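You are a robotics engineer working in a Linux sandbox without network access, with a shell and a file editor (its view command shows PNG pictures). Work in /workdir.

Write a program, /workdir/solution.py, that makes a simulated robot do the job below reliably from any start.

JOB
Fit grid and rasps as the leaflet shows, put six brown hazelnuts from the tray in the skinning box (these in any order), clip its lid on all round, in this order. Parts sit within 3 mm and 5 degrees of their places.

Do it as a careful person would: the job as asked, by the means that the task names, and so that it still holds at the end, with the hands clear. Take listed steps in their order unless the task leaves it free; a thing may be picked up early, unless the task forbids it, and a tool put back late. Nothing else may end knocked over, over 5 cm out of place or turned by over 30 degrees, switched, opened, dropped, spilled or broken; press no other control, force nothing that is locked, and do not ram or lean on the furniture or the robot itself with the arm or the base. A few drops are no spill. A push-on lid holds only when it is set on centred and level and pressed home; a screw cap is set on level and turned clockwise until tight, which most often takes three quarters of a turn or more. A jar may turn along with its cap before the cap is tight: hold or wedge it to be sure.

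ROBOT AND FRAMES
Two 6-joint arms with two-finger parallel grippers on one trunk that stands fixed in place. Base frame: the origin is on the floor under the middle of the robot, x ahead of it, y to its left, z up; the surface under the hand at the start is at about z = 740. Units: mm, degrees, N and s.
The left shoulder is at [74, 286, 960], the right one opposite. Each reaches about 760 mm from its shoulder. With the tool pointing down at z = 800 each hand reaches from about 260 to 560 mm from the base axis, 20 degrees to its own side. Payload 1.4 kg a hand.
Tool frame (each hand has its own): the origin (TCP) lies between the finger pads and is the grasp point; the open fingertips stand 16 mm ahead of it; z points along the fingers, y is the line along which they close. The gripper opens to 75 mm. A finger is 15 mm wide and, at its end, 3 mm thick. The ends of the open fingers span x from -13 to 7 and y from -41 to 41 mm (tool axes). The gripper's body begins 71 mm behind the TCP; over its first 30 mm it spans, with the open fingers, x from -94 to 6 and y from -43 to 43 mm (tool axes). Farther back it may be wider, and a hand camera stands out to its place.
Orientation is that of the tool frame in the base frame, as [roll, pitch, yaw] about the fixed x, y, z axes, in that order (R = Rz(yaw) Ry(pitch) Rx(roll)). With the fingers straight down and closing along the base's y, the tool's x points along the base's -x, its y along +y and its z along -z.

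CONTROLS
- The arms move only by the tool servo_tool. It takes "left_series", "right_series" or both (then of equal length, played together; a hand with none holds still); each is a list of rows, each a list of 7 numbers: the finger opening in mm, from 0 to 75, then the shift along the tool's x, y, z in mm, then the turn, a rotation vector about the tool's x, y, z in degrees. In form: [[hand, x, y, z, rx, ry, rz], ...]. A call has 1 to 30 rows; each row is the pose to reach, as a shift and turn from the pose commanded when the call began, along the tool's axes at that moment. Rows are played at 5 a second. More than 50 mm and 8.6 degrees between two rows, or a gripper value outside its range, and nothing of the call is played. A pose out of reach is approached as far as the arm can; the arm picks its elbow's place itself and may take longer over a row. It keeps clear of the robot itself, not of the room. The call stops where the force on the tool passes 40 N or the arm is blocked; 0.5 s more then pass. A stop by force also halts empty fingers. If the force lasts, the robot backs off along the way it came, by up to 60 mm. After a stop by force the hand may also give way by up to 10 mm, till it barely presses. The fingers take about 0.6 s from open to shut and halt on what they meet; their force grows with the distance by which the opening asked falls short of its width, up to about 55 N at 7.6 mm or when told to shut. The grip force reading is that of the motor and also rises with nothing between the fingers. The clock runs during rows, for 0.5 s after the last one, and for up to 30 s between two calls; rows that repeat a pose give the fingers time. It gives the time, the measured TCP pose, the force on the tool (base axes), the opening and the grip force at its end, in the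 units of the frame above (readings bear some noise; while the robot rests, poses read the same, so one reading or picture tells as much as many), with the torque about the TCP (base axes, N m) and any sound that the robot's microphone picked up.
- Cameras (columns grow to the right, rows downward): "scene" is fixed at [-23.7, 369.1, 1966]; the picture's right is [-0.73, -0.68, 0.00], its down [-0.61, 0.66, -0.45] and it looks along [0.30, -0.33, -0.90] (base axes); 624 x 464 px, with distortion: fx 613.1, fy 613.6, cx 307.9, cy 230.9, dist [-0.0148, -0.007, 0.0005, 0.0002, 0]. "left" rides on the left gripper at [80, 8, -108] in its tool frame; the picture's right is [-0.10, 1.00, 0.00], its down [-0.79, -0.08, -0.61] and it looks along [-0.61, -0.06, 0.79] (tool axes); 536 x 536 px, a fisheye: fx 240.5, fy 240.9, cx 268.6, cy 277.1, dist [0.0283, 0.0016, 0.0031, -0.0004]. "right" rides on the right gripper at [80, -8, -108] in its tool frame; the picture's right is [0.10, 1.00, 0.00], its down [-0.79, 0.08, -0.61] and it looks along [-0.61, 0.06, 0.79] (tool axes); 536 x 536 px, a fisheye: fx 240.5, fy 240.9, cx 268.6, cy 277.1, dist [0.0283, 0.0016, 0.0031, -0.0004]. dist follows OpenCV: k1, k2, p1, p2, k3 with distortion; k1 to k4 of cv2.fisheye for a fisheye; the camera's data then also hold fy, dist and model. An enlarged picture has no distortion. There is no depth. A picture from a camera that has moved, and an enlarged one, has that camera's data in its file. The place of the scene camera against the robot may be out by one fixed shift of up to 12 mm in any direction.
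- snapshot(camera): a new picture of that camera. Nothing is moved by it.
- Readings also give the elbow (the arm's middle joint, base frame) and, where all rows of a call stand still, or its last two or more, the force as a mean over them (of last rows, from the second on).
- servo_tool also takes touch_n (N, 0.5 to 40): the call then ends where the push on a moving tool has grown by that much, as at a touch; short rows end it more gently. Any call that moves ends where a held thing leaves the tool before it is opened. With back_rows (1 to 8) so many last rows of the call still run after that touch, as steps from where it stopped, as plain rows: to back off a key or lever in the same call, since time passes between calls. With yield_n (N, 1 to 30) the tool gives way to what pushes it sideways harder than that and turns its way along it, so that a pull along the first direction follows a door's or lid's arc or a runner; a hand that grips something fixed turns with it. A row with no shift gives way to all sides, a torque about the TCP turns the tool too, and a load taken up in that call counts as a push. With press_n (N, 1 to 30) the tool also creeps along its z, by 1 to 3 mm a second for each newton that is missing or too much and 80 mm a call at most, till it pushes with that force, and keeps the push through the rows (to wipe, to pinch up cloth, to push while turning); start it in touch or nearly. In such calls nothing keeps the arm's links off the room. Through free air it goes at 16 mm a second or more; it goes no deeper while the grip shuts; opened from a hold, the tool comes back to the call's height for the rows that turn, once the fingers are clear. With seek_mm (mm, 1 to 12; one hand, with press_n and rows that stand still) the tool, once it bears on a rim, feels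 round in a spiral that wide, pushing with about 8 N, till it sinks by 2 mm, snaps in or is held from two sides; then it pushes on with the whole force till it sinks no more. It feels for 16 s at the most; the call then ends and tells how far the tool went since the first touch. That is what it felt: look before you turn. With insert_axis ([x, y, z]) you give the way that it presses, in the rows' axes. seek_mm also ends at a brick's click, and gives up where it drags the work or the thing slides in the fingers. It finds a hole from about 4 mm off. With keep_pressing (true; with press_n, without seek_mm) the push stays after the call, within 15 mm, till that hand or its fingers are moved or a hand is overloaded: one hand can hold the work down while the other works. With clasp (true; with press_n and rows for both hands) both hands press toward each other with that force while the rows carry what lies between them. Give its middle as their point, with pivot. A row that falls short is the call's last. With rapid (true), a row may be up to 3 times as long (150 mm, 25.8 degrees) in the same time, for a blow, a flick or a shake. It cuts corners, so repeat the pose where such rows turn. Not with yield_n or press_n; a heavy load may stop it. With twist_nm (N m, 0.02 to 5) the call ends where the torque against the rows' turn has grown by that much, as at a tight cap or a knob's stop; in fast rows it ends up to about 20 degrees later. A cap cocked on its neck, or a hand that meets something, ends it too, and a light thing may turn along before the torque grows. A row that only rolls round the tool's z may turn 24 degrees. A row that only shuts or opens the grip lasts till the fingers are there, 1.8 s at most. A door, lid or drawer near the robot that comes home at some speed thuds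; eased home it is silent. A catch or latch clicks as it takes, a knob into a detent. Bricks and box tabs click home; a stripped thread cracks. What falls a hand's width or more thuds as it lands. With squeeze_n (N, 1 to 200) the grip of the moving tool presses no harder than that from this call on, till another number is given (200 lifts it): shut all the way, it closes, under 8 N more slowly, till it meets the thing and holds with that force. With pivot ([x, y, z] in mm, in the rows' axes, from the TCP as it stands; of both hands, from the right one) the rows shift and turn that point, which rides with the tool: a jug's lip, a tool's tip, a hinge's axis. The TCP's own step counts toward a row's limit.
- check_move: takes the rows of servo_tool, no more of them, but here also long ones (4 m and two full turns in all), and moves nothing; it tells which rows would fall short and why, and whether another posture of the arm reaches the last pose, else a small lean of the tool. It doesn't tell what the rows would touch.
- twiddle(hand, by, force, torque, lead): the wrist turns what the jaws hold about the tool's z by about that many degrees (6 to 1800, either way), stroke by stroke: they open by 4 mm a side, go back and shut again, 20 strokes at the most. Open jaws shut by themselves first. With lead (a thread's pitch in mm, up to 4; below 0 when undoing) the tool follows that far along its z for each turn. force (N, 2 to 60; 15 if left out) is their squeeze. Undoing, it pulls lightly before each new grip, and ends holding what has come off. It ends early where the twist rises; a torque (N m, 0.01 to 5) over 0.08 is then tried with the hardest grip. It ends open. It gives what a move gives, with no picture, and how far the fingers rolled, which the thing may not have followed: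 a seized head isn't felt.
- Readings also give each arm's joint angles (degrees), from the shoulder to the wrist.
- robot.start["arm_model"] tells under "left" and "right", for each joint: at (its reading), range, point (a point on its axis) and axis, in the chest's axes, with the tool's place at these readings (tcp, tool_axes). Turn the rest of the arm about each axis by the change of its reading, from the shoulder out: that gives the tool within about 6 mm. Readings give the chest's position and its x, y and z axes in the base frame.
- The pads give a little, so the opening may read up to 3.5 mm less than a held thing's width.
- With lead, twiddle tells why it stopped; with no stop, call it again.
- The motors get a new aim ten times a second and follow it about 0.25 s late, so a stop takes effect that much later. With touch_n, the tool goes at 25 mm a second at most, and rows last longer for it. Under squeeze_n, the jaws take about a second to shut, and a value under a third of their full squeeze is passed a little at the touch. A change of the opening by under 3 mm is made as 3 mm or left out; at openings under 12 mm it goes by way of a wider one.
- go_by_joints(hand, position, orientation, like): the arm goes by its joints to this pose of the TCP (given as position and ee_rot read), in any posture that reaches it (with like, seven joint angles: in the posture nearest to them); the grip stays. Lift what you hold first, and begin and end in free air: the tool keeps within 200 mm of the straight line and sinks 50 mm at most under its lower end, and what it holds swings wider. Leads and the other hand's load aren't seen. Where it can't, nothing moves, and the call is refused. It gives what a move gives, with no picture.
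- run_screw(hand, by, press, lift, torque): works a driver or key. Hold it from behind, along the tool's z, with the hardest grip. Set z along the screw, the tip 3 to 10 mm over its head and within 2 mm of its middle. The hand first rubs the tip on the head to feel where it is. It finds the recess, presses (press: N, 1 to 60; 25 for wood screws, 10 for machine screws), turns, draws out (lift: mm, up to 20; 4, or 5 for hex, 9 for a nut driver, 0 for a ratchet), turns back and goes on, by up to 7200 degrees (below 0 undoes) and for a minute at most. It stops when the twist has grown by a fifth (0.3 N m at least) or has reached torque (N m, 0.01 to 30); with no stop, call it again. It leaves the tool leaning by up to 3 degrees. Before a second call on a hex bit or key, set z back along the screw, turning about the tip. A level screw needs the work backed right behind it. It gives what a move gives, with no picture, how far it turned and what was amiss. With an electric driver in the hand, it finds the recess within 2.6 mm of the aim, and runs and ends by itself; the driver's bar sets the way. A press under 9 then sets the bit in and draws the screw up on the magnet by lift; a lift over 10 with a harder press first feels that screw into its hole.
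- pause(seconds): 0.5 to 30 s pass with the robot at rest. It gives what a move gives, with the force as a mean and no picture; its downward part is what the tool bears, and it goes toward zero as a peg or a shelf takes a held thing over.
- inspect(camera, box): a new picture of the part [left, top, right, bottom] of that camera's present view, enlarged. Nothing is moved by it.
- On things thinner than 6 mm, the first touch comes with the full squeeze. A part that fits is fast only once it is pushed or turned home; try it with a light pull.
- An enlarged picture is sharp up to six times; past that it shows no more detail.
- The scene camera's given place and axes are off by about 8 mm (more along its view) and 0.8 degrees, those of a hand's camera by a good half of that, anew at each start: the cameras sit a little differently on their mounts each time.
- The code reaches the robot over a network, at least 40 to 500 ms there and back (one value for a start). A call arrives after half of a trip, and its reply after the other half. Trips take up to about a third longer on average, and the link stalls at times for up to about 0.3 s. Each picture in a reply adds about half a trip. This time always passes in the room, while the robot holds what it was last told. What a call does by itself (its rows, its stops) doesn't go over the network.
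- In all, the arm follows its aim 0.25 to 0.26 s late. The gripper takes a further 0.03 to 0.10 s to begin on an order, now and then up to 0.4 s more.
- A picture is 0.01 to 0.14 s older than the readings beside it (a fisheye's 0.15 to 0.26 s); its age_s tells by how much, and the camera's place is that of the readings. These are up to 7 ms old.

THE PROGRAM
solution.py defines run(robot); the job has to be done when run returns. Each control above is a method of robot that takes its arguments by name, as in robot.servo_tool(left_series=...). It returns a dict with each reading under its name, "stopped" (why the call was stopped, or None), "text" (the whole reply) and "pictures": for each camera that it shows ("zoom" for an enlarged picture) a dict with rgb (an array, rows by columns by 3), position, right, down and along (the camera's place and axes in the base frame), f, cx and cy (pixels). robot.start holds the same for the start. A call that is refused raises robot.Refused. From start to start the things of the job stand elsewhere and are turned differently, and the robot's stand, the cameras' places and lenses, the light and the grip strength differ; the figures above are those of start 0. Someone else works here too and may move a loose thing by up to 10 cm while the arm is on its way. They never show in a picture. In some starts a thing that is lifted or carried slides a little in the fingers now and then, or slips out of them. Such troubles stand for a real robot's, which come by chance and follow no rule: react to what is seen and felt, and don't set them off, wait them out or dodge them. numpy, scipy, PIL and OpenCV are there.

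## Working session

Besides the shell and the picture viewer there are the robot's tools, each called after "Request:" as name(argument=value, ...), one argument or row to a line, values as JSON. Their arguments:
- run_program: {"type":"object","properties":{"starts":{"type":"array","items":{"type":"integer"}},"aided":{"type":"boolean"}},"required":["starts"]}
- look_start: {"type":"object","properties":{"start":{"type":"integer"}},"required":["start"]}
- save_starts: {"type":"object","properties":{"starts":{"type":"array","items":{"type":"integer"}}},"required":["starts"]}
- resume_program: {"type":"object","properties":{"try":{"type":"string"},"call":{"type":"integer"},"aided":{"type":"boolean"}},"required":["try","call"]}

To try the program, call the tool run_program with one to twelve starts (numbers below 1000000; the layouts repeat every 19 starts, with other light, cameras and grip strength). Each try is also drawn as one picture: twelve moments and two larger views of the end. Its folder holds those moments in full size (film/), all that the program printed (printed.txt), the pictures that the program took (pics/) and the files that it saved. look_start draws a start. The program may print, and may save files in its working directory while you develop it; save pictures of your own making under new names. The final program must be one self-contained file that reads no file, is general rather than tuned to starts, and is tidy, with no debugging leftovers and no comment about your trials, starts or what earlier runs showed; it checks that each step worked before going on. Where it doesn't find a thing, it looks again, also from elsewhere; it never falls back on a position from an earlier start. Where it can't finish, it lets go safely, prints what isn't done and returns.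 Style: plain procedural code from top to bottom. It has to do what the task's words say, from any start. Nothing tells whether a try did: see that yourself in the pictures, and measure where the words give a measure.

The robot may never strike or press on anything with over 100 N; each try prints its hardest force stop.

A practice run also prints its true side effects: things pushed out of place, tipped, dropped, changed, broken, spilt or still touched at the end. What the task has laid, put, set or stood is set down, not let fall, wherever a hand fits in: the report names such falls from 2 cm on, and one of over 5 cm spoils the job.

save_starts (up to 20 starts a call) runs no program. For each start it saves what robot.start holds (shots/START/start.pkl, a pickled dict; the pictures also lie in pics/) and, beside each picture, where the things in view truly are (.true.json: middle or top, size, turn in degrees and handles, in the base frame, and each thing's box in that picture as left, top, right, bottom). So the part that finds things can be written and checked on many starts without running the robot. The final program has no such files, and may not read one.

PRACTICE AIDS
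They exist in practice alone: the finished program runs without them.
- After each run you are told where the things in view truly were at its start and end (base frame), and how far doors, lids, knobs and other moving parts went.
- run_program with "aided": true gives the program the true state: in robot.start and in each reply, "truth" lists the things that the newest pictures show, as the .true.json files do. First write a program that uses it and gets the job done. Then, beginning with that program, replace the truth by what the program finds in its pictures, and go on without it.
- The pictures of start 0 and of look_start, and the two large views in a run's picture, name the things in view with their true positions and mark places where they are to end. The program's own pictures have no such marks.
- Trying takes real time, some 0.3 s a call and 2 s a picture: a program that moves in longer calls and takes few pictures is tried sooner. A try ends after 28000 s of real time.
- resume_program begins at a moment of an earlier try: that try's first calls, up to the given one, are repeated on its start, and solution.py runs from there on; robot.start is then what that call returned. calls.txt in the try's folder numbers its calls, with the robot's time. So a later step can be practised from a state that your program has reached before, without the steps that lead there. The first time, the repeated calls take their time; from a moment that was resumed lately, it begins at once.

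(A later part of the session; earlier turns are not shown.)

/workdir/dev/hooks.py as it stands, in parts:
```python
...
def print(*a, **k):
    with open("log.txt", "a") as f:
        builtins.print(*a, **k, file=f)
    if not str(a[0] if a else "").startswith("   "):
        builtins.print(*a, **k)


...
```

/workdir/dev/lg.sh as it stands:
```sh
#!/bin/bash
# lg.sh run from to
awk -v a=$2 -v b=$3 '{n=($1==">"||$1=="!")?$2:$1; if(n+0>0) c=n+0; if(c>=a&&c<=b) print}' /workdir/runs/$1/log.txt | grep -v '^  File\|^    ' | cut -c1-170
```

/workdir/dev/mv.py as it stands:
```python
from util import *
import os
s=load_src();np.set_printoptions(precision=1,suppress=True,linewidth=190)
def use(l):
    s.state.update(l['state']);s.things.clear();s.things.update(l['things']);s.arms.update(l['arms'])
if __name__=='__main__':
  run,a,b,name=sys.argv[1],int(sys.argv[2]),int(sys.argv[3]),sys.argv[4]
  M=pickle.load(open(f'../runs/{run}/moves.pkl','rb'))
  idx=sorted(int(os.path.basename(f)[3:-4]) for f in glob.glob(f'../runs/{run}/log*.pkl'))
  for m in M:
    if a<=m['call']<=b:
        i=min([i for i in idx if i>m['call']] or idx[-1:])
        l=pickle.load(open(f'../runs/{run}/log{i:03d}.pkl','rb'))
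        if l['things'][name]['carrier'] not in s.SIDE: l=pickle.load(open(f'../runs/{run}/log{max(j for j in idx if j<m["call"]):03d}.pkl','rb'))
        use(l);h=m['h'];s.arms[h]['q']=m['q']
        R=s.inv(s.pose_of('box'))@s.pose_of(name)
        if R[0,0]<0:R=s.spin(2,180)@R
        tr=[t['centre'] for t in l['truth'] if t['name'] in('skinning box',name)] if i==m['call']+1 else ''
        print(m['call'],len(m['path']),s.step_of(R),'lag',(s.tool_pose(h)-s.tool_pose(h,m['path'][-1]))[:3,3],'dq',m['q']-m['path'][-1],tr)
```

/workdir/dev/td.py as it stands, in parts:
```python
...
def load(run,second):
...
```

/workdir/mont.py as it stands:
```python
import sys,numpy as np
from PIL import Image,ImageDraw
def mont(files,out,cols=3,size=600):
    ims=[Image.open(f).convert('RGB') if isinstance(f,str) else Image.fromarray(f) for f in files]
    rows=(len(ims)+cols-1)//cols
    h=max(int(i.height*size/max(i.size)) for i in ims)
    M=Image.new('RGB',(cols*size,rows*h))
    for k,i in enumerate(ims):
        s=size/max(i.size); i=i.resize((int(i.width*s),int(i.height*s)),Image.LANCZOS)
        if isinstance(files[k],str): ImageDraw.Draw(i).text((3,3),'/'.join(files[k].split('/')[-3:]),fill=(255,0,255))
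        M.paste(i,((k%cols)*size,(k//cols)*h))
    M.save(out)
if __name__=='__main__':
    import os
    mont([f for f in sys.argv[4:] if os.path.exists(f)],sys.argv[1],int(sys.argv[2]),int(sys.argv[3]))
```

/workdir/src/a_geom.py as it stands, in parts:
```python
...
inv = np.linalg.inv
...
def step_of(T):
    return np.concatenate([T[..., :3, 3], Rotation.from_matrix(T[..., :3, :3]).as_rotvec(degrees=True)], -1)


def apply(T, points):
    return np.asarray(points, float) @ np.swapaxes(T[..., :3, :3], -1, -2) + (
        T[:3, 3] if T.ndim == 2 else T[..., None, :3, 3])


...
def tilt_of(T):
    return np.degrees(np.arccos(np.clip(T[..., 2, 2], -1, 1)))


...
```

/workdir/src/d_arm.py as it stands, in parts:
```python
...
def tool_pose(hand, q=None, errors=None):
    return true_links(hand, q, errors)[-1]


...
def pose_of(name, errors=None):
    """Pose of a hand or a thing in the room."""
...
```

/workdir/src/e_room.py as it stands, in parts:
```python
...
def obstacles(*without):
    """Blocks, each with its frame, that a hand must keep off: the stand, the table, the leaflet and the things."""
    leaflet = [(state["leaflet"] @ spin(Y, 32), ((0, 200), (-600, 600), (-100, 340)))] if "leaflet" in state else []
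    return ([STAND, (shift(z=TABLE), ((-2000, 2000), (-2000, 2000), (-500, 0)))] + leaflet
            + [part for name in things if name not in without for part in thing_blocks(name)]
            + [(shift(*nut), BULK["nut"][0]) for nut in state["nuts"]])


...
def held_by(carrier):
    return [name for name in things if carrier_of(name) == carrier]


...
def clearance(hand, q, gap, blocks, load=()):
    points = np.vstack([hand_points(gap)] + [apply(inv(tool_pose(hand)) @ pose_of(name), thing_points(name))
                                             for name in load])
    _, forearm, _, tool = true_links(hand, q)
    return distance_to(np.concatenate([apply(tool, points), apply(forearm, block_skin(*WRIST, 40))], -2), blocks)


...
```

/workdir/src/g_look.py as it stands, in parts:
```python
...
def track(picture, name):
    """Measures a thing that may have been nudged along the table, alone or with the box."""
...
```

Request:
run_program(
  starts=[3,11,18,14,12,15,17],
  aided=true,
)

```text
start 3: the program ran to its end; ended at 1160 s after 590 calls; force stops 0; side effects: skin burnt2 was pushed out of place; picture: runs/018_start3/film.png
truly, at the start (base frame, mm): skinning box middle [578.0, -32.0, 775.0], turned -82.0 degrees; grid middle [415.0, 7.0, 764.0], turned 3.0 degrees; rasp plate middle [643.0, -199.0, 768.0], turned 2.0 degrees; rasp plate middle [622.0, -336.0, 749.0], turned 119.0 degrees; brown hazelnut middle [428.0, -211.0, 749.0], turned -44.0 degrees; skinning box inside top [578.0, -32.0, 755.0], turned -82.0 degrees; brown hazelnut middle [358.0, -178.0, 749.0], turned 92.0 degrees; brown hazelnut middle [385.0, -155.0, 749.0], turned -41.0 degrees; brown hazelnut middle [411.0, -130.0, 749.0], turned -152.0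 degrees; brown hazelnut middle [355.0, -141.0, 749.0], turned -17.0 degrees; brown hazelnut middle [393.0, -194.0, 749.0], turned 129.0 degrees; skinning box lid middle [528.0, 199.0, 757.0], turned -119.0 degrees; burnt hazelnut middle [369.0, -219.0, 749.0], turned 76.0 degrees; tray middle [392.0, -173.0, 748.0], turned 103.0 degrees; burnt hazelnut middle [424.0, -169.0, 749.0], turned 11.0 degrees; skinning box right clip middle [479.0, 108.0, 746.0], turned to 0.0 degrees (shut 0.0, open 90.0)
truly, at the end (base frame, mm): skinning box middle [573.0, -38.0, 775.0], turned -82.0 degrees; grid middle [574.0, -40.0, 768.0], turned -82.0 degrees; rasp plate middle [564.0, 21.0, 772.0], turned 98.0 degrees; rasp plate middle [581.0, -98.0, 772.0], turned -82.0 degrees; brown hazelnut middle [600.0, -28.0, 762.0], turned 92.0 degrees; skinning box inside top [573.0, -38.0, 755.0], turned -82.0 degrees; brown hazelnut middle [616.0, -33.0, 762.0], turned 99.0 degrees; brown hazelnut middle [554.0, -13.0, 762.0], turned 116.0 degrees; brown hazelnut middle [560.0, -32.0, 762.0], turned 146.0 degrees; brown hazelnut middle [544.0, -35.0, 762.0], turned -70.0 degrees; skinning box lid middle [573.0, -38.0, 822.0], turned -82.0 degrees; burnt hazelnut middle [352.0, -214.0, 750.0], turned 48.0 degrees; tray middle [389.0, -173.0, 748.0], turned 102.0 degrees; burnt hazelnut middle [422.0, -170.0, 749.0], turned 11.0 degrees; plate rack middle [585.0, -245.0, 759.0], turned -90.0 degrees
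truly, parts that move: skinning box right clip turns from 0 (shut) to 90 (open) degrees: 0 at the start, 0 to 90 on the way, 90 at the end; skinning box front clip turns from 0 (shut) to 90 (open) degrees: 0 at the start, 0 to 90 on the way, 90 at the end; skinning box left clip turns from 0 (shut) to 90 (open) degrees: 0 at the start, 0 to 90 on the way, 90 at the end; skinning box back clip turns from 0 (shut) to 90 (open) degrees: 0 at the start, 0 to 90 on the way, 90 at the end
Setback: no hand can get at the second rasp
Setback: the second rasp was missed
Setback: the second rasp isn't seated

start 11: the program ran to its end; ended at 683 s after 312 calls; force stops 0; side effects: skin nut5 is still touched; picture: runs/018_start11/film.png
truly, at the start (base frame, mm): skinning box middle [531.0, 155.0, 775.0], turned -69.0 degrees; grid middle [373.0, 156.0, 764.0], turned -92.0 degrees; rasp plate middle [592.0, -6.0, 756.0], turned -94.0 degrees; rasp plate middle [576.0, -136.0, 776.0], turned -94.0 degrees; brown hazelnut middle [419.0, -107.0, 749.0], turned 118.0 degrees; skinning box inside top [531.0, 155.0, 755.0], turned -69.0 degrees; brown hazelnut middle [387.0, -121.0, 749.0], turned 7.0 degrees; brown hazelnut middle [399.0, -39.0, 749.0], turned 115.0 degrees; brown hazelnut middle [426.0, -67.0, 749.0], turned -72.0 degrees; brown hazelnut middle [453.0, -95.0, 749.0], turned -109.0 degrees; brown hazelnut middle [443.0, -131.0, 749.0], turned 142.0 degrees; skinning box lid middle [551.0, 380.0, 757.0], turned -81.0 degrees; burnt hazelnut middle [388.0, -79.0, 749.0], turned 170.0 degrees; tray middle [419.0, -88.0, 748.0], turned -98.0 degrees; burnt hazelnut middle [457.0, -53.0, 749.0], turned -125.0 degrees; plate rack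 middle [578.0, -108.0, 759.0], turned -94.0 degrees
truly, at the end (base frame, mm): skinning box middle [399.0, 127.0, 775.0], turned -70.0 degrees; grid middle [399.0, 127.0, 768.0], turned -69.0 degrees; rasp plate middle [379.0, 183.0, 772.0], turned 110.0 degrees; rasp plate middle [419.0, 71.0, 772.0], turned -70.0 degrees; brown hazelnut middle [326.0, -203.0, 977.0], turned 147.0 degrees; skinning box inside top [399.0, 127.0, 755.0], turned -70.0 degrees; brown hazelnut middle [387.0, -121.0, 749.0], turned 7.0 degrees; brown hazelnut middle [400.0, -39.0, 749.0], turned 115.0 degrees; brown hazelnut middle [441.0, -67.0, 749.0], turned -98.0 degrees; brown hazelnut middle [443.0, -131.0, 749.0], turned 142.0 degrees; skinning box lid middle [551.0, 380.0, 757.0], turned -81.0 degrees; brown hazelnut middle [420.0, -107.0, 749.0], turned 118.0 degrees; burnt hazelnut middle [458.0, -53.0, 749.0], turned -125.0 degrees; burnt hazelnut middle [388.0, -79.0, 749.0], turned 170.0 degrees; tray middle [420.0, -88.0, 748.0], turned -98.0 degrees; skinning box right clip middle [567.0, 278.0, 746.0], turned to 0.0 degrees (shut 0.0, open 90.0)
truly, parts that move: skinning box front clip turns from 0 (shut) to 90 (open) degrees: 0 at the start, 0 to 0 on the way, 0 at the end; skinning box right clip turns from 0 (shut) to 90 (open) degrees: 0 at the start, 0 to 0 on the way, 0 at the end; skinning box left clip turns from 0 (shut) to 90 (open) degrees: 0 at the start, 0 to 0 on the way, 0 at the end; skinning box back clip turns from 0 (shut) to 90 (open) degrees: 0 at the start, 0 to 0 on the way, 0 at the end
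Setback: the second rasp isn't where it was
Setback: the second rasp isn't seen in the fingers
Setback: a pose is out of the arm's reach
Setback: a pose is out of the arm's reach
Setback: a pose is out of the arm's reach
Traceback (most recent call last):
  File "solution.py", line 2136, in run
    _run(robot)
    ~~~~^^^^^^^
  File "solution.py", line 1929, in run
    back_off(hand, keep=state["setbacks"] < 3)
    ~~~~~~~~^^^^^^^^^^^^^^^^^^^^^^^^^^^^^^^^^^
  File "solution.py", line 1907, in back_off
    put_down(hand, *held_by(hand))
    ~~~~~~~~^^^^^^^^^^^^^^^^^^^^^^
  File "solution.py", line 2109, in g
    return f(*a, **k)
  File "solution.py", line 1503, in put_down
    rest = things[name]["rest"]
           ~~~~~~~~~~~~^^^^^^^^
KeyError: 'rest'

start 18: the program ran to its end; ended at 811 s after 368 calls; force stops 0; side effects: none; picture: runs/018_start18/film.png
truly, at the start (base frame, mm): skinning box middle [554.0, -36.0, 775.0], turned -90.0 degrees; grid middle [407.0, -19.0, 764.0], turned -111.0 degrees; rasp plate middle [571.0, -193.0, 776.0], turned -90.0 degrees; rasp plate middle [630.0, -314.0, 752.0], turned -27.0 degrees; brown hazelnut middle [370.0, -191.0, 749.0], turned 122.0 degrees; skinning box inside top [554.0, -36.0, 755.0], turned -90.0 degrees; brown hazelnut middle [398.0, -255.0, 749.0], turned 125.0 degrees; brown hazelnut middle [368.0, -273.0, 749.0], turned 14.0 degrees; brown hazelnut middle [430.0, -239.0, 749.0], turned -102.0 degrees; brown hazelnut middle [424.0, -276.0, 749.0], turned 149.0 degrees; brown hazelnut middle [400.0, -215.0, 749.0], turned -65.0 degrees; skinning box lid middle [466.0, 176.0, 757.0], turned -157.0 degrees; burnt hazelnut middle [364.0, -232.0, 749.0], turned 177.0 degrees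; tray middle [396.0, -236.0, 748.0], turned -91.0 degrees; burnt hazelnut middle [429.0, -197.0, 749.0], turned -118.0 degrees; skinning box front clip middle [437.0, 244.0, 746.0], turned to 0.0 degrees (shut 0.0, open 90.0)
truly, at the end (base frame, mm): skinning box middle [546.0, -31.0, 775.0], turned -91.0 degrees; grid middle [546.0, -32.0, 768.0], turned -91.0 degrees; rasp plate middle [546.0, -91.0, 772.0], turned -90.0 degrees; rasp plate middle [547.0, 29.0, 772.0], turned 89.0 degrees; brown hazelnut middle [532.0, -34.0, 762.0], turned -46.0 degrees; skinning box inside top [546.0, -31.0, 755.0], turned -91.0 degrees; brown hazelnut middle [502.0, -26.0, 762.0], turned -97.0 degrees; brown hazelnut middle [517.0, -29.0, 763.0], turned 59.0 degrees; brown hazelnut middle [588.0, -4.0, 762.0], turned -99.0 degrees; brown hazelnut middle [555.0, -43.0, 762.0], turned -171.0 degrees; skinning box lid middle [546.0, -31.0, 822.0], turned 90.0 degrees; burnt hazelnut middle [364.0, -231.0, 749.0], turned 177.0 degrees; tray middle [396.0, -236.0, 748.0], turned -91.0 degrees; burnt hazelnut middle [429.0, -196.0, 749.0], turned -118.0 degrees; plate rack middle [571.0, -225.0, 759.0], turned -90.0 degrees
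truly, parts that move: skinning box front clip turns from 0 (shut) to 90 (open) degrees: 0 at the start, 0 to 90 on the way, 90 at the end; skinning box right clip turns from 0 (shut) to 90 (open) degrees: 0 at the start, 0 to 90 on the way, 90 at the end; skinning box back clip turns from 0 (shut) to 90 (open) degrees: 0 at the start, 0 to 90 on the way, 90 at the end; skinning box left clip turns from 0 (shut) to 90 (open) degrees: 0 at the start, 0 to 90 on the way, 90 at the end

start 14: the program ran to its end; ended at 1174 s after 510 calls; force stops 0; side effects: skin grid on the floor; skin nut1 on the floor; skin nut4 on the floor; skin nut6 on the floor; skin burnt2 was pushed out of place; picture: runs/018_start14/film.png
truly, at the start (base frame, mm): skinning box middle [487.0, 126.0, 775.0], turned -98.0 degrees; grid middle [326.0, 177.0, 764.0], turned -165.0 degrees; rasp plate middle [536.0, -44.0, 776.0], turned -89.0 degrees; rasp plate middle [526.0, -172.0, 768.0], turned 74.0 degrees; brown hazelnut middle [380.0, -125.0, 749.0], turned 151.0 degrees; skinning box inside top [487.0, 126.0, 755.0], turned -98.0 degrees; brown hazelnut middle [354.0, -64.0, 749.0], turned -63.0 degrees; brown hazelnut middle [323.0, -123.0, 749.0], turned 16.0 degrees; brown hazelnut middle [323.0, -41.0, 749.0], turned 124.0 degrees; brown hazelnut middle [384.0, -87.0, 749.0], turned -100.0 degrees; brown hazelnut middle [353.0, -104.0, 749.0], turned 127.0 degrees; skinning box lid middle [456.0, 370.0, 757.0], turned 158.0 degrees; burnt hazelnut middle [318.0, -82.0, 749.0], turned 179.0 degrees; tray middle [350.0, -85.0, 748.0], turned -90.0 degrees; burnt hazelnut middle [382.0, -45.0, 749.0], turned -116.0 degrees; plate rack middle [537.0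, -76.0, 759.0], turned -89.0 degrees
truly, at the end (base frame, mm): skinning box middle [294.0, 99.0, 58.0], turned 83.0 degrees; grid middle [341.0, 68.0, 62.0], turned 7.0 degrees; rasp plate middle [488.0, -106.0, 132.0], turned 109.0 degrees; rasp plate middle [326.0, 38.0, 60.0], turned -91.0 degrees; skinning box inside top [274.0, 102.0, 56.0], turned 83.0 degrees; brown hazelnut middle [164.0, -125.0, 54.0], turned -116.0 degrees; skinning box lid middle [391.0, 236.0, 757.0], turned -161.0 degrees; skinning box front clip middle [367.0, 306.0, 746.0], turned to 1.0 degrees (shut 0.0, open 90.0); skinning box right clip middle [293.0, 202.0, 746.0], turned to 1.0 degrees (shut 0.0, open 90.0); skinning box left clip middle [488.0, 270.0, 746.0], turned to 1.0 degrees (shut 0.0, open 90.0); skinning box back clip middle [415.0, 167.0, 745.0], turned to 4.6 degrees (shut 0.0, open 90.0)
truly, parts that move: skinning box back clip turns from 0 (shut) to 90 (open) degrees: 0 at the start, 0 to 4.7 on the way, 4.6 at the end; skinning box right clip turns from 0 (shut) to 90 (open) degrees: 0 at the start, 0 to 1 on the way, 1 at the end; skinning box left clip turns from 0 (shut) to 90 (open) degrees: 0 at the start, 0 to 1 on the way, 1 at the end; skinning box front clip turns from 0 (shut) to 90 (open) degrees: 0 at the start, 0 to 1 on the way, 1 at the end
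Setback: the box isn't where it was
Setback: the first rasp isn't found
Setback: the first rasp isn't found
Setback: the box isn't where it was
Setback: the box isn't where it was
Setback: the box isn't where it was
Setback: the box isn't where it was
Not done: fit the grid
Not done: fit the first rasp
Not done: fit the second rasp
Not done: press the lid on
Not done: close the clips
Not done: slide the box back

start 12: the program ran to its end; ended at 1071 s after 437 calls; force stops 0; side effects: none; picture: runs/018_start12/film.png
truly, at the start (base frame, mm): skinning box middle [572.0, -30.0, 775.0], turned 85.0 degrees; grid middle [417.0, 54.0, 764.0], turned -101.0 degrees; rasp plate middle [607.0, -163.0, 776.0], turned -100.0 degrees; rasp plate middle [640.0, -326.0, 768.0], turned -82.0 degrees; brown hazelnut middle [401.0, -205.0, 749.0], turned -66.0 degrees; skinning box inside top [572.0, -30.0, 755.0], turned 85.0 degrees; brown hazelnut middle [371.0, -179.0, 749.0], turned 122.0 degrees; brown hazelnut middle [424.0, -266.0, 749.0], turned 149.0 degrees; brown hazelnut middle [430.0, -229.0, 749.0], turned -103.0 degrees; brown hazelnut middle [368.0, -262.0, 749.0], turned 14.0 degrees; brown hazelnut middle [398.0, -244.0, 749.0], turned 125.0 degrees; skinning box lid middle [476.0, 251.0, 757.0], turned 116.0 degrees; burnt hazelnut middle [364.0, -221.0, 749.0], turned 176.0 degrees; tray middle [396.0, -225.0, 748.0], turned -92.0 degrees; burnt hazelnut middle [430.0, -187.0, 749.0], turned -119.0 degrees; skinning box right clip middle [431.0, 344.0, 746.0], turned to 0.0 degrees (shut 0.0, open 90.0)
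truly, at the end (base frame, mm): skinning box middle [577.0, -37.0, 775.0], turned 87.0 degrees; grid middle [577.0, -37.0, 768.0], turned -94.0 degrees; rasp plate middle [581.0, 24.0, 772.0], turned 87.0 degrees; rasp plate middle [574.0, -97.0, 772.0], turned -93.0 degrees; brown hazelnut middle [550.0, -8.0, 762.0], turned -52.0 degrees; skinning box inside top [577.0, -37.0, 755.0], turned 87.0 degrees; brown hazelnut middle [611.0, -54.0, 762.0], turned 137.0 degrees; brown hazelnut middle [536.0, 2.0, 762.0], turned 41.0 degrees; brown hazelnut middle [536.0, -17.0, 763.0], turned 10.0 degrees; skinning box lid middle [577.0, -37.0, 822.0], turned -93.0 degrees; burnt hazelnut middle [364.0, -221.0, 749.0], turned 176.0 degrees; tray middle [396.0, -225.0, 748.0], turned -92.0 degrees; burnt hazelnut middle [429.0, -186.0, 749.0], turned -119.0 degrees
truly, parts that move: skinning box right clip turns from 0 (shut) to 90 (open) degrees: 0 at the start, 0 to 90 on the way, 90 at the end; skinning box back clip turns from 0 (shut) to 90 (open) degrees: 0 at the start, 0 to 90 on the way, 90 at the end; skinning box left clip turns from 0 (shut) to 90 (open) degrees: 0 at the start, 0 to 90 on the way, 90 at the end; skinning box front clip turns from 0 (shut) to 90 (open) degrees: 0 at the start, 0 to 90 on the way, 90 at the end
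Setback: the grid isn't seen in the fingers
Setback: the second rasp isn't found
Setback: the second rasp isn't found

start 15: the program ran to its end; ended at 1320 s after 593 calls; force stops 0; side effects: none; picture: runs/018_start15/film.png
truly, at the start (base frame, mm): skinning box middle [550.0, 98.0, 775.0], turned -91.0 degrees; grid middle [537.0, 314.0, 764.0], turned 75.0 degrees; rasp plate middle [529.0, -39.0, 776.0], turned -80.0 degrees; rasp plate middle [555.0, -155.0, 768.0], turned -79.0 degrees; brown hazelnut middle [391.0, -81.0, 749.0], turned -94.0 degrees; skinning box inside top [550.0, 98.0, 755.0], turned -91.0 degrees; brown hazelnut middle [362.0, -101.0, 749.0], turned 134.0 degrees; brown hazelnut middle [390.0, -118.0, 749.0], turned 158.0 degrees; brown hazelnut middle [358.0, -61.0, 749.0], turned -56.0 degrees; brown hazelnut middle [324.0, -41.0, 749.0], turned 131.0 degrees; brown hazelnut middle [334.0, -123.0, 749.0], turned 23.0 degrees; skinning box lid middle [348.0, 344.0, 757.0], turned -123.0 degrees; burnt hazelnut middle [324.0, -83.0, 749.0], turned -175.0 degrees; tray middle [357.0, -83.0, 748.0], turned -83.0 degrees; skinning box right clip middle [291.0, 258.0, 746.0], turned to 0.0 degrees (shut 0.0, open 90.0); burnt hazelnut middle [384.0, -39.0, 749.0], turned -110.0 degrees
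truly, at the end (base frame, mm): skinning box middle [397.0, 143.0, 775.0], turned 42.0 degrees; grid middle [397.0, 143.0, 768.0], turned -137.0 degrees; rasp plate middle [351.0, 104.0, 772.0], turned -138.0 degrees; rasp plate middle [443.0, 183.0, 772.0], turned 42.0 degrees; brown hazelnut middle [335.0, 146.0, 763.0], turned 61.0 degrees; skinning box inside top [397.0, 143.0, 755.0], turned 42.0 degrees; brown hazelnut middle [371.0, 179.0, 763.0], turned -93.0 degrees; brown hazelnut middle [396.0, 198.0, 762.0], turned -138.0 degrees; brown hazelnut middle [327.0, 131.0, 762.0], turned -97.0 degrees; brown hazelnut middle [349.0, 119.0, 762.0], turned -158.0 degrees; brown hazelnut middle [383.0, 188.0, 764.0], turned -77.0 degrees; skinning box lid middle [397.0, 143.0, 822.0], turned -138.0 degrees; skinning box front clip middle [356.0, 190.0, 800.0], turned to 90.0 degrees (shut 0.0, open 90.0); skinning box left clip middle [466.0, 205.0, 800.0], turned to 90.0 degrees (shut 0.0, open 90.0); burnt hazelnut middle [322.0, -82.0, 749.0], turned -175.0 degrees; skinning box right clip middle [322.0, 77.0, 804.0], turned to 42.9 degrees (shut 0.0, open 90.0)
truly, parts that move: skinning box right clip turns from 0 (shut) to 90 (open) degrees: 0 at the start, 0 to 45.4 on the way, 42.9 at the end; skinning box back clip turns from 0 (shut) to 90 (open) degrees: 0 at the start, 0 to 70.2 on the way, 43 at the end; skinning box front clip turns from 0 (shut) to 90 (open) degrees: 0 at the start, 0 to 90 on the way, 90 at the end; skinning box left clip turns from 0 (shut) to 90 (open) degrees: 0 at the start, 0 to 90 on the way, 90 at the end
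Setback: the second rasp isn't where it was
Setback: the lid isn't where it was
Setback: the lid isn't where it was
Setback: the lid isn't where it was
Setback: the lid isn't where it was
Setback: the lid isn't where it was
Setback: the lid isn't where it was
Setback: the lid isn't where it was
Not done: close the clips
Not done: slide the box back

start 17: the program ran to its end; ended at 740 s after 363 calls; force stops 0; side effects: none; picture: runs/018_start17/film.png
truly, at the start (base frame, mm): skinning box middle [525.0, -15.0, 775.0], turned -86.0 degrees; grid middle [376.0, -75.0, 764.0], turned -177.0 degrees; rasp plate middle [583.0, -194.0, 776.0], turned -85.0 degrees; rasp plate middle [584.0, -236.0, 776.0], turned 100.0 degrees; brown hazelnut middle [430.0, -224.0, 749.0], turned -62.0 degrees; skinning box inside top [525.0, -15.0, 755.0], turned -86.0 degrees; brown hazelnut middle [457.0, -284.0, 749.0], turned 152.0 degrees; brown hazelnut middle [400.0, -283.0, 749.0], turned 17.0 degrees; brown hazelnut middle [430.0, -264.0, 749.0], turned 128.0 degrees; brown hazelnut middle [399.0, -201.0, 749.0], turned 125.0 degrees; brown hazelnut middle [461.0, -247.0, 749.0], turned -99.0 degrees; skinning box lid middle [485.0, 242.0, 757.0], turned 113.0 degrees; burnt hazelnut middle [394.0, -243.0, 749.0], turned 180.0 degrees; tray middle [427.0, -245.0, 748.0], turned -89.0 degrees; burnt hazelnut middle [458.0, -204.0, 749.0], turned -115.0 degrees; skinning box back clip middle [417.0, 213.0, 746.0], turned to 0.0 degrees (shut 0.0, open 90.0)
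truly, at the end (base frame, mm): skinning box middle [532.0, -11.0, 775.0], turned -87.0 degrees; grid middle [532.0, -11.0, 768.0], turned 93.0 degrees; rasp plate middle [535.0, -71.0, 772.0], turned -87.0 degrees; rasp plate middle [528.0, 49.0, 772.0], turned 93.0 degrees; brown hazelnut middle [490.0, -34.0, 763.0], turned 139.0 degrees; skinning box inside top [532.0, -11.0, 755.0], turned -87.0 degrees; brown hazelnut middle [545.0, 51.0, 762.0], turned 142.0 degrees; brown hazelnut middle [571.0, 33.0, 763.0], turned 177.0 degrees; brown hazelnut middle [515.0, -10.0, 762.0], turned 74.0 degrees; brown hazelnut middle [518.0, -26.0, 763.0], turned 38.0 degrees; skinning box lid middle [532.0, -11.0, 822.0], turned 93.0 degrees; burnt hazelnut middle [397.0, -243.0, 749.0], turned 179.0 degrees; tray middle [430.0, -246.0, 748.0], turned -88.0 degrees; burnt hazelnut middle [461.0, -205.0, 749.0], turned -115.0 degrees
truly, parts that move: skinning box back clip turns from 0 (shut) to 90 (open) degrees: 0 at the start, 0 to 90 on the way, 90 at the end; skinning box left clip turns from 0 (shut) to 90 (open) degrees: 0 at the start, 0 to 90 on the way, 90 at the end; skinning box right clip turns from 0 (shut) to 90 (open) degrees: 0 at the start, 0 to 90 on the way, 90 at the end; skinning box front clip turns from 0 (shut) to 90 (open) degrees: 0 at the start, 0 to 90 on the way, 90 at the end
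```

```bash
cd /workdir && cat > dev/st.sh <<'E'
#!/bin/bash
for r in "$@"; do echo -n "$r: "; grep '>>\|!!' /workdir/runs/$r/log.txt | sed "s/RuntimeError//; s/'require'//; s/   >> //; s/ rasp//; s/[][',\"]//g; s/fit_part/fit/; s/slide_box/sl/; s/fill_box/nut/" | tr '\n' '|'; echo; done
E
chmod +x dev/st.sh; dev/st.sh 018_start14 018_start15 018_start3 018_start11 018_start12
```

```text
018_start14: 6 survey|20 calibrate|41 survey|67 fit grid|67 sl|94 fit first|94 sl|137 fit second|137 sl|165 nut|184 nut|201 nut|218 nut|236 nut|254 nut|271 nut|277 fit_lid|277 sl|   !! 347 (the box isnt where it was) fit_lid look_past_lid |350 survey|   !! 370 (the first isnt found) survey find_rasps guess |373 survey|   !! 395 (the first isnt found) survey find_rasps guess |395 put_down left lid|407 survey|   !! 425 (the box isnt where it was) survey check_box |430 survey|   !! 450 (the box isnt where it was) survey check_box |455 survey|   !! 479 (the box isnt where it was) survey check_box |484 survey|   !! 502 (the box isnt where it was) survey check_box |
018_start15: 6 survey|20 calibrate|41 survey|64 fit grid|64 sl|93 fit first|93 sl|136 fit second|136 sl|   !! 152 (the second isnt where it was) fit fetch take close_on |157 survey|181 fit second|181 sl|192 hand_over left second|192 put_down left second|200 sl|234 nut|254 nut|277 nut|300 nut|324 nut|348 nut|372 nut|379 fit_lid|379 sl|404 clip_lid|   !! 429 (the lid isnt where it was) clip_lid fold_clip |434 survey|448 clip_lid|   !! 475 (the lid isnt where it was) clip_lid fold_clip |480 survey|495 clip_lid|   !! 497 (the lid isnt where it was) clip_lid fold_clip |502 survey|517 clip_lid|   !! 519 (the lid isnt where it was) clip_lid fold_clip |524 survey|539 clip_lid|   !! 541 (the lid isnt where it was) clip_lid fold_clip |546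 survey|561 clip_lid|   !! 563 (the lid isnt where it was) clip_lid fold_clip |568 survey|583 clip_lid|   !! 585 (the lid isnt where it was) clip_lid fold_clip |
018_start3: 6 survey|20 calibrate|43 survey|66 fit grid|66 sl|95 fit first|95 sl|134 fit second|134 sl|   !! 145 (no hand can get at the second) fit fetch take |150 survey|172 fit second|172 sl|   !! 193 (the second was missed) fit fetch take close_on |198 survey|222 fit second|222 sl|231 hand_over right second|231 put_down right second|241 sl|   !! 286 (the second isnt seated) fit |290 survey|308 nut|325 nut|341 nut|358 nut|374 nut|391 nut|407 nut|411 fit_lid|411 sl|502 clip_lid|531 sl|554 put_box_back|554 sl|568 sl|
018_start11: 6 survey|20 calibrate|41 survey|70 fit grid|70 sl|99 fit first|99 sl|142 fit second|142 sl|163 hand_over left second|163 put_down left second|169 sl|   !! 174 (the second isnt where it was) fit fetch take close_on |179 survey|203 fit second|203 sl|   !! 211 (the second isnt seen in the fingers) fit fetch lift watch|214 survey|232 fit second|256 nut|   !! 268 (a pose is out of the arms reach) nut set_nut_in travel |271 survey|288 nut|   !! 288 (a pose is out of the arms reach) nut set_nut_in travel |291 survey|308 nut|   !! 308 (a pose is out of the arms reach) nut set_nut_in travel |311 put_down right nut|   !! 311 KeyError(rest) put_down|
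018_start12: 6 survey|20 calibrate|41 survey|64 fit grid|64 sl|   !! 72 (the grid isnt seen in the fingers) fit fetch lift watch|75 survey|   !! 89 (the second isnt found) survey find_rasps guess |91 survey|   !! 105 (the second isnt found) survey find_rasps guess |107 put_down right grid|115 survey|138 fit grid|138 sl|165 fit first|165 sl|204 fit second|204 sl|244 nut|261 nut|279 nut|297 nut|313 nut|330 nut|348 nut|352 fit_lid|352 sl|379 clip_lid|414 put_box_back|414 sl|
```

```bash
cd /workdir && dev/lg.sh 018_start14 277 318 | cut -c4-90 | sed 's/miss //; s/gap //'; rm -f v/*; python3 mont.py v/a.png 3 440 runs/018_start14/o{287,289,293,307,309}.jpg runs/018_start14/film/$(ls runs/018_start14/film | sed -n 7p)
```

```text
277 l box: ok 0.84/114 s1 0.0 -0.1 -0.3 -0.0 -0.0 -0.1
277 l grid: ok 0.85/43 s1 -1.1 1.0 0.2 -0.2 0.5 0.1
277 l first rasp: ok 1.00/24 s0 0.0 0.3 -0.2 -0.0 0.1 0.1
277 l second rasp: ok 1.00/38 s0 -0.1 0.7 -0.4 0.2 0.4 -0.2
>> 277 fit_lid
>> 277 slide_box
279 l lid: ok 1.00/55 s0 -0.8 -0.7 0.0 -0.0 -0.0 0.1
> 280 l 0.3 -0.3 0.5 38.1
281 l lid: ok 1.00/53 s1 -0.5 0.7 -0.1 0.0 0.0 -0.2
> 282 l 0.0 0.1 -0.7 38.1
> 284 l -1.5 0.3 -2.2 13.3 [-257.   110.4   18.2]
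285 l lid: ok 0.96/31 s20 -1.3 0.8 -4.5 -0.1 1.4 0.3
! 286 None heard: thud, thud
287 l lid: ok 0.94/29 s3 0.2 0.1 -0.5 -0.0 0.1 -0.0
287 l box: NO 0.55/11 s-1 0.0 0.0 0.0 0.0 -0.0 0.0
287 l box: ok 0.68/8 s13 14.6 4.3 0.7 0.1 -0.3 0.2
289 l lid: ok 1.00/35 s0 0.1 -0.0 -0.2 0.0 -0.1 0.0
289 l box: NO 0.00/0 s-1 0.0 0.0 0.0 -0.0 -0.0 0.0
289 l box: NO 0.00/0 s-1 0.0 0.0 0.0 -0.0 -0.0 0.0
> 290 l -0.9 0.4 -0.4 13.3 [-0.3 -0.9 84.6]
291 l lid: ok 1.00/35 s0 0.0 -0.0 -0.1 -0.0 -0.0 0.0
291 l box: NO 0.00/0 s-1 0.0 0.0 0.0 0.0 0.0 0.0
291 l box: NO 0.00/0 s-1 0.0 0.0 0.0 0.0 0.0 0.0
> 292 l -2.0 1.2 -1.2 13.3 [-1.  -2.4 74.8]
293 l lid: ok 0.99/34 s0 -0.0 -0.0 -0.0 -0.0 0.0 0.0
293 l box: NO 0.00/0 s-1 0.0 0.0 -0.0 0.0 0.0 0.0
293 l box: NO 0.00/0 s-1 0.0 0.0 -0.0 0.0 0.0 0.0
> 294 l 0.3 0.0 -0.1 13.3 [ 0.   0.4 64.9]
> 300 l -0.5 0.4 -0.1 13.3 [-0.6 -1.5 88. ]
302 l lid: ok 0.94/29 s0 0.0 0.0 -0.1 0.0 0.1 0.0
302 l box: ok 0.63/10 s4 3.0 3.4 0.8 0.2 -0.1 0.3
304 l lid: ok 0.99/34 s0 0.0 -0.0 -0.0 -0.0 -0.1 -0.0
304 l box: NO 0.00/0 s-1 0.0 0.0 0.0 0.0 0.0 -0.0
304 l box: NO 0.00/0 s-1 0.0 0.0 0.0 0.0 0.0 -0.0
> 305 l 0.4 0.5 -0.8 13.3 [-0.6  0.3 84.2]
306 l lid: ok 0.99/34 s0 -0.0 -0.0 -0.0 -0.0 -0.0 0.0
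306 l box: NO 0.00/0 s-1 0.0 -0.0 -0.0 -0.0 -0.0 -0.0
306 l box: NO 0.00/0 s-1 0.0 -0.0 -0.0 -0.0 -0.0 -0.0
> 307 l 0.2 -0.4 -0.3 13.3 [ 0.2  0.3 75.7]
308 l lid: ok 0.99/34 s0 -0.0 -0.0 0.0 -0.0 -0.0 0.0
308 l box: NO 0.00/0 s-1 0.0 0.0 0.0 -0.0 -0.0 -0.0
308 l box: NO 0.00/0 s-1 0.0 0.0 0.0 -0.0 -0.0 -0.0
> 309 l -0.3 -0.4 -1.0 13.3 [ 0.3 -0.1 64. ]
> 315 l -0.7 0.1 -0.4 13.3 [-0.6 -3.4 85.2]
317 l lid: ok 0.93/28 s0 0.0 0.0 -0.0 0.0 0.2 0.0
317 l box: ok 0.66/9 s17 6.6 0.6 0.3 0.0 -0.5 0.1
```

```bash
cd /workdir/dev && cat > tp.py <<'E'
from mv import *
run,c=sys.argv[1],int(sys.argv[2])
M=[m for m in pickle.load(open(f'../runs/{run}/moves.pkl','rb')) if m['call']==c][0]
i=max(int(os.path.basename(f)[3:-4]) for f in glob.glob(f'../runs/{run}/log*.pkl') if int(os.path.basename(f)[3:-4])<c)
l=pickle.load(open(f'../runs/{run}/log{i:03d}.pkl','rb'));use(l);h=M['h'];load=s.held_by(h)
print([(t['name'],t['centre']) for t in l['truth'] if t['name'] in('skinning box','skinning box lid')],s.step_of(s.pose_of('box')))
for q in [M['before'][0],*M['path']]:
    print(s.tool_pose(h,q)[:3,3].round(),q.round(),s.clearance(h,q[None],13,s.obstacles(*load),load).round())
E
python3 tp.py 018_start14 286; ls ../runs/018_start14/pics | sed -n '1,3p'; ls ../runs/018_start14/pics | grep '^28[3-7]'
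```

```text
[('skinning box', [316.0, 128.0, 775.0]), ('skinning box lid', [454.0, 370.0, 769.0])] [315.7 131.1 740.   -0.1   0.1 -95.9]
[455. 375. 794.] [  7.  42.  91.  42.  -1. -27.] [22.]
[450. 351. 803.] [  4.  39.  93.  42.  -1. -27.] [31.]
[443. 327. 811.] [  0.  37.  95.  42.  -1. -28.] [38.]
[435. 305. 818.] [ -3.  34.  97.  43.  -1. -28.] [16.]
[425. 284. 826.] [ -6.  32. 100.  43.  -1. -29.] [2.]
[414. 264. 832.] [-10.  29. 102.  43.  -1. -29.] [-1.]
[401. 245. 839.] [-13.  27. 104.  44.  -1. -30.] [-1.]
[387. 228. 845.] [-17.  24. 107.  44.  -1. -30.] [3.]
[372. 212. 850.] [-20.  22. 109.  44.  -1. -31.] [8.]
[357. 198. 855.] [-24.  19. 111.  45.  -1. -31.] [13.]
[340. 186. 859.] [-27.  17. 113.  45.  -1. -32.] [17.]
[323. 175. 863.] [-31.  14. 116.  45.  -1. -32.] [20.]
[306. 165. 866.] [-34.  12. 118.  46.  -1. -33.] [24.]
[288. 158. 869.] [-38.   9. 120.  46.  -1. -33.] [26.]
[271. 152. 872.] [-41.   7. 123.  46.  -1. -34.] [29.]
[253. 148. 873.] [-45.   4. 125.  46.  -1. -34.] [23.]
[236. 145. 875.] [-48.   2. 127.  47.  -1. -35.] [8.]
[219. 144. 876.] [-52.  -1. 129.  47.  -2. -35.] [-6.]
[203. 144. 876.] [-55.  -3. 132.  47.  -2. -36.] [-22.]
[187. 146. 876.] [-58.  -6. 134.  48.  -2. -36.] [-41.]
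000_left.json
000_left.png
000_right.json
283_zoom.json
283_zoom.png
```

```bash
cd /workdir/dev && cat > tm.py <<'E'
from util import *
import os
# moves of tray / nuts in the tray according to the truth
for run in sys.argv[1:]:
    known=[];print(run,end=': ')
    for f in sorted(glob.glob(f'../runs/{run}/log*.pkl')):
        l=pickle.load(open(f,'rb'))
        for t in l['truth'] or []:
            if (('nut' in t['name'] and t['centre'][2]<753) or t['name'] in('tray','plate rack')) and not any(k[0]==t['name'] and np.abs(np.subtract(k[1],t['centre'])).max()<(2 if 'nut' not in t['name'] else 4) for k in known):
                known.append((t['name'],t['centre']))
                if l['calls']>30:print(l['calls'],t['name'][:5],*[int(c) for c in t['centre'][:2]],end='; ')
    print()
E
python3 tm.py 018_start{3,14,11,17,15,12,18} 017_start{0,6,10}; ./st.sh 018_start17 017_start0
```

```text
018_start3: 336 brown 385 -194; 336 brown 350 -177; 343 burnt 354 -213; 353 tray 390 -173; 
018_start14: 231 tray 352 -84; 287 brown 154 73; 287 brown 163 5; 287 brown 582 -26; 287 brown 164 -125; 287 brown 841 -344; 287 brown 463 -1473; 289 brown 575 -11; 289 brown 845 -565; 289 brown 650 -1595; 291 brown 646 -1595; 411 burnt 320 -57; 416 tray 350 -87; 
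018_start11: 174 brown 430 -71; 211 brown 440 -67; 
018_start17: 242 tray 429 -246; 
018_start15: 136 plate 535 -73; 205 brown 396 -126; 249 brown 371 -60; 249 brown 397 -82; 295 burnt 389 -42; 319 tray 355 -83; 
018_start12: 
018_start18: 
017_start0: 226 tray 321 -201; 
017_start6: 164 brown 310 -213; 164 brown 270 -266; 164 brown 319 -228; 204 burnt 339 -198; 326 tray 299 -234; 
017_start10: 361 brown 326 -99; 
018_start17: 6 survey|20 calibrate|42 survey|65 fit grid|65 sl|95 fit first|95 sl|136 fit second|136 sl|164 nut|182 nut|199 nut|215 nut|231 nut|247 nut|263 nut|267 fit_lid|267 sl|293 clip_lid|322 sl|343 put_box_back|343 sl|
017_start0: 6 survey|20 calibrate|41 survey|67 fit grid|67 sl|96 fit first|96 sl|127 fit second|127 sl|170 nut|259 nut|266 fit_lid|266 sl|291 clip_lid|328 put_box_back|328 sl|
```

```bash
cd /workdir && dev/lg.sh 018_start3 325 353 | cut -c4-70 | sed 's/miss //; s/gap //' | grep -v 'box\|grid' | tr '\n' '|'; echo; dev/lg.sh 018_start17 231 242 | cut -c4-70 | sed 's/miss //; s/gap //'| tr '\n' '|'; rm -f v/*; python3 mont.py v/a.png 3 440 runs/018_start3/o{327,331,343,347}.jpg runs/018_start17/o237.jpg runs/018_start15/o243.jpg; ls runs/018_start15/o24*
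```

```text
> 325 r 1.4 -0.3 6.2 21.1|327 r tray: ok 0.92/42 s0 0.4 0.9 0.2 0.1 -0.1 0.1|> 330 r -0.3 -1.1 0.2 30.1|> 332 r 0.4 0.0 0.4 30.1|> 334 r 0.7 0.4 -0.8 15.6 [ 145.8 -149.6   38.1]|> 337 r 0.3 0.0 1.6 15.6 [ -0.9 -20.9  91.1]|> 338 r 0.5 1.6 10.7 15.6 [ -2.5 -20.7  35.2]|> 339 r 0.2 0.4 1.1 15.6|> 341 r 1.3 0.5 5.5 20.7|343 r tray: ok 0.91/39 s1 -0.5 -0.4 0.1 -0.0 0.0 -0.0|> 347 r 0.9 -0.6 -1.0 29.7|> 349 r -0.5 0.4 0.2 29.7|> 351 r 0.9 0.2 -0.4 16.1 [  68.  -167.5   38.5]|
> 231 r 0.2 -0.6 -0.8 20.7|>> 231 fill_box|233 r tray: ok 0.85/33 s1 0.1 1.1 0.2 0.1 -0.0 0.1|> 236 r -0.8 0.1 -0.3 29.8|> 238 r -0.7 0.0 1.0 29.8|> 240 r -0.2 -0.1 -0.1 15.0 [-184.6   43.6   38.9]|242 r box: ok 0.88/143 s0 -0.5 -0.1 -0.1 0.0 0.0 0.0|242 r grid: ok 0.97/44 s1 -0.2 0.1 -0.2 0.0 0.0 -0.1|runs/018_start15/o240.jpg
runs/018_start15/o242.jpg
runs/018_start15/o249.jpg
```

View /workdir/v/a.png

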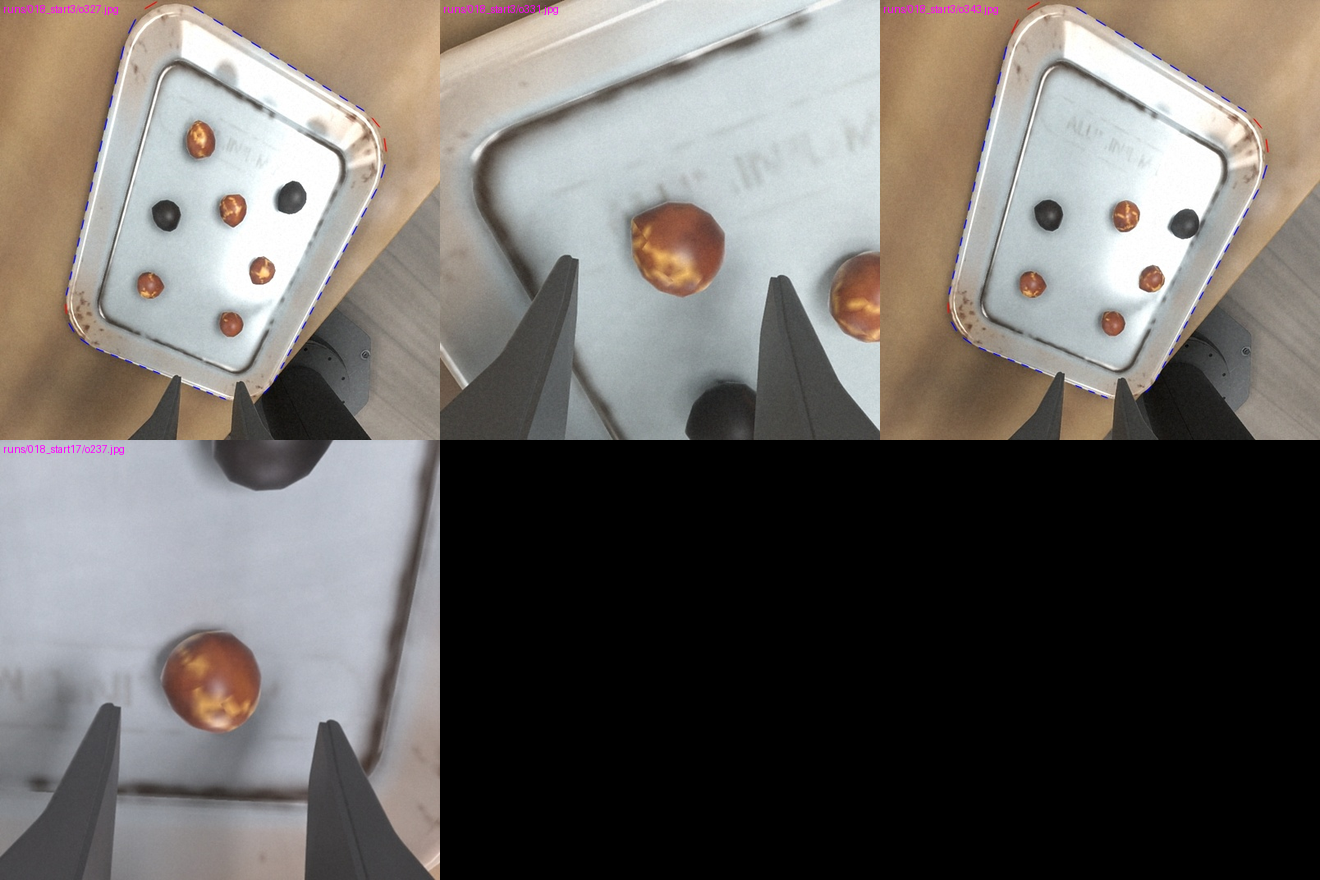

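```bash
cd /workdir/dev && cat > tn2.py <<'E'
from mv import *
for run in sys.argv[1:]:
    print(run,end=': ');F=sorted(glob.glob(f'../runs/{run}/log*.pkl'));last=None
    for f,g in zip(F,F[1:]):
        l=pickle.load(open(f,'rb'))
        if 'nut' in l['things'] and l['things']['nut']['carrier']:
            h=l['pic']['hand'];n=[t['centre'] for t in l['truth'] if 'nut' in t['name'] and t['centre'][2]>800];b=[t['centre'] for t in l['truth'] if t['name']=='skinning box']
            if n and b and l['pic']['hand']==l['things']['nut']['carrier']:
                use(l);p=dict(l['pic'],float=l['pic']['rgb'].astype(np.float32));s.track(p,'box');s.track(p,'grid')
                P=np.array(n[0])-b[0]+s.pose_of('box')[:3,3]+(0,0,35)
                print(l['calls'],*s.apply(s.inv(s.tool_pose(h)),P).round().astype(int),'t%d'%last,end='; ')
        elif 'nut' in l['things']: use(l);last=s.tilt_of(s.tool_pose(l['pic']['hand'])@s.DOWN)
    print()
E
python3 tn2.py 018_start{3,14,17,15,12,18} 017_start{0,6,10}
```

```text
018_start3: 320 2 0 10 t0; 336 1 -1 11 t0; 353 2 -1 11 t0; 369 1 0 11 t0; 386 -1 1 10 t0; 402 0 1 11 t0; 
018_start14: 179 2 0 11 t0; 196 3 1 11 t0; 213 1 1 11 t0; 231 2 0 10 t0; 249 0 1 11 t0; 266 1 0 11 t0; 
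018_start17: 177 2 -1 12 t0; 194 0 0 11 t0; 210 1 2 11 t0; 226 1 1 11 t0; 242 -2 1 11 t0; 258 0 -1 12 t0; 
018_start15: 249 4 1 12 t0; 272 0 1 13 t0; 295 3 2 13 t0; 319 2 2 13 t0; 343 1 2 13 t0; 367 2 0 13 t0; 
018_start12: 256 0 -1 11 t0; 274 2 -1 11 t0; 292 0 2 11 t0; 308 2 1 11 t0; 325 1 0 11 t0; 343 2 -1 11 t0; 
018_start18: 193 1 -2 11 t0; 209 2 -1 10 t0; 225 1 0 10 t0; 242 3 -2 11 t0; 258 2 0 10 t0; 274 -2 0 10 t0; 
017_start0: 184 2 -1 11 t0; 198 1 0 12 t0; 212 2 1 11 t0; 226 2 0 12 t0; 240 2 0 11 t0; 254 -1 0 11 t0; 
017_start6: 164 2 0 11 t0; 204 1 0 11 t0; 219 2 1 11 t0; 289 -1 -2 10 t0; 305 0 -1 11 t0; 319 0 0 11 t0; 
017_start10: 347 0 1 13 t0; 361 0 2 13 t0; 406 2 1 14 t0; 420 -1 2 12 t0; 434 1 1 12 t0; 448 0 0 12 t0; 
```

```bash
cd /workdir && cat > dev/l2.sh <<'E'
#!/bin/bash
/workdir/dev/lg.sh $1 $2 $3 | cut -c4-${4:-90} | sed 's/miss //; s/gap //; s/ -\?0.0 -\?0.0 -\?0.0 -\?0.0 -\?0.0 -\?0.0//; s/  */ /g; s/ rasp//; s/ s-1//' | tr '\n' '|'; echo
E
chmod +x dev/l2.sh; dev/l2.sh 018_start15 397 429; rm -f v/*; python3 mont.py v/a.png 3 440 $(ls runs/018_start15/o4[012]*.jpg | tail -6)
```

```text
> 397 l -0.1 -0.3 1.8 13.2 [-0.3 -0.1 66.8]|! 399 None heard: snap|> 401 l 0.1 0.4 0.0 13.2|> 403 l -0.2 0.2 0.2 33.3|404 l lid: ok 1.00/50 s1 -0.4 -0.5 0.5 0.1 -0.0 0.2|>> 404 clip_lid|408 r lid: ok 0.88/35 s2 1.2 1.0 0.5 0.1 0.1 -0.2|> 409 r 0.1 0.2 2.2 53.1|! 410 None right hand out of reach, approached as far as the arm can: row 7 (row 7: the|> 411 r 22.2 30.2 13.1 53.5|414 r lid: ok 0.94/40 s15 -4.9 1.1 1.0 -0.0 0.4 -1.0|! 415 None right hand out of reach, approached as far as the arm can: row 11 (row 11: j|! 416 None right hand out of reach, approached as far as the arm can: row 2 (row 2: joi|417 r lid: ok 0.86/21 s5 -2.5 -1.3 0.5 -0.2 0.3 -0.3|> 419 r 9.2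 -18.4 24.9 53.5|! 421 None right hand out of reach, approached as far as the arm can: row 12 (row 12: j|! 422 None right hand out of reach, approached as far as the arm can: row 2 (row 2: joi|> 422 r 36.0 9.8 -19.7 52.8|! 423 None right hand out of reach, approached as far as the arm can: row 5 (row 5: joi|! 424 None right hand out of reach, approached as far as the arm can: row 1 (row 1: joi|425 r lid: NO 0.06/0|425 r lid: NO 0.53/6|! 427 None right hand out of reach, approached as far as the arm can: row 6 (row 6: joi|429 l lid: NO 0.11/0|429 l lid: NO 0.43/4|!! 429 RuntimeError("the lid isn't where it was") ['clip_lid', 'fold_clip', 'require']|back: the lid isn't where it was|
```

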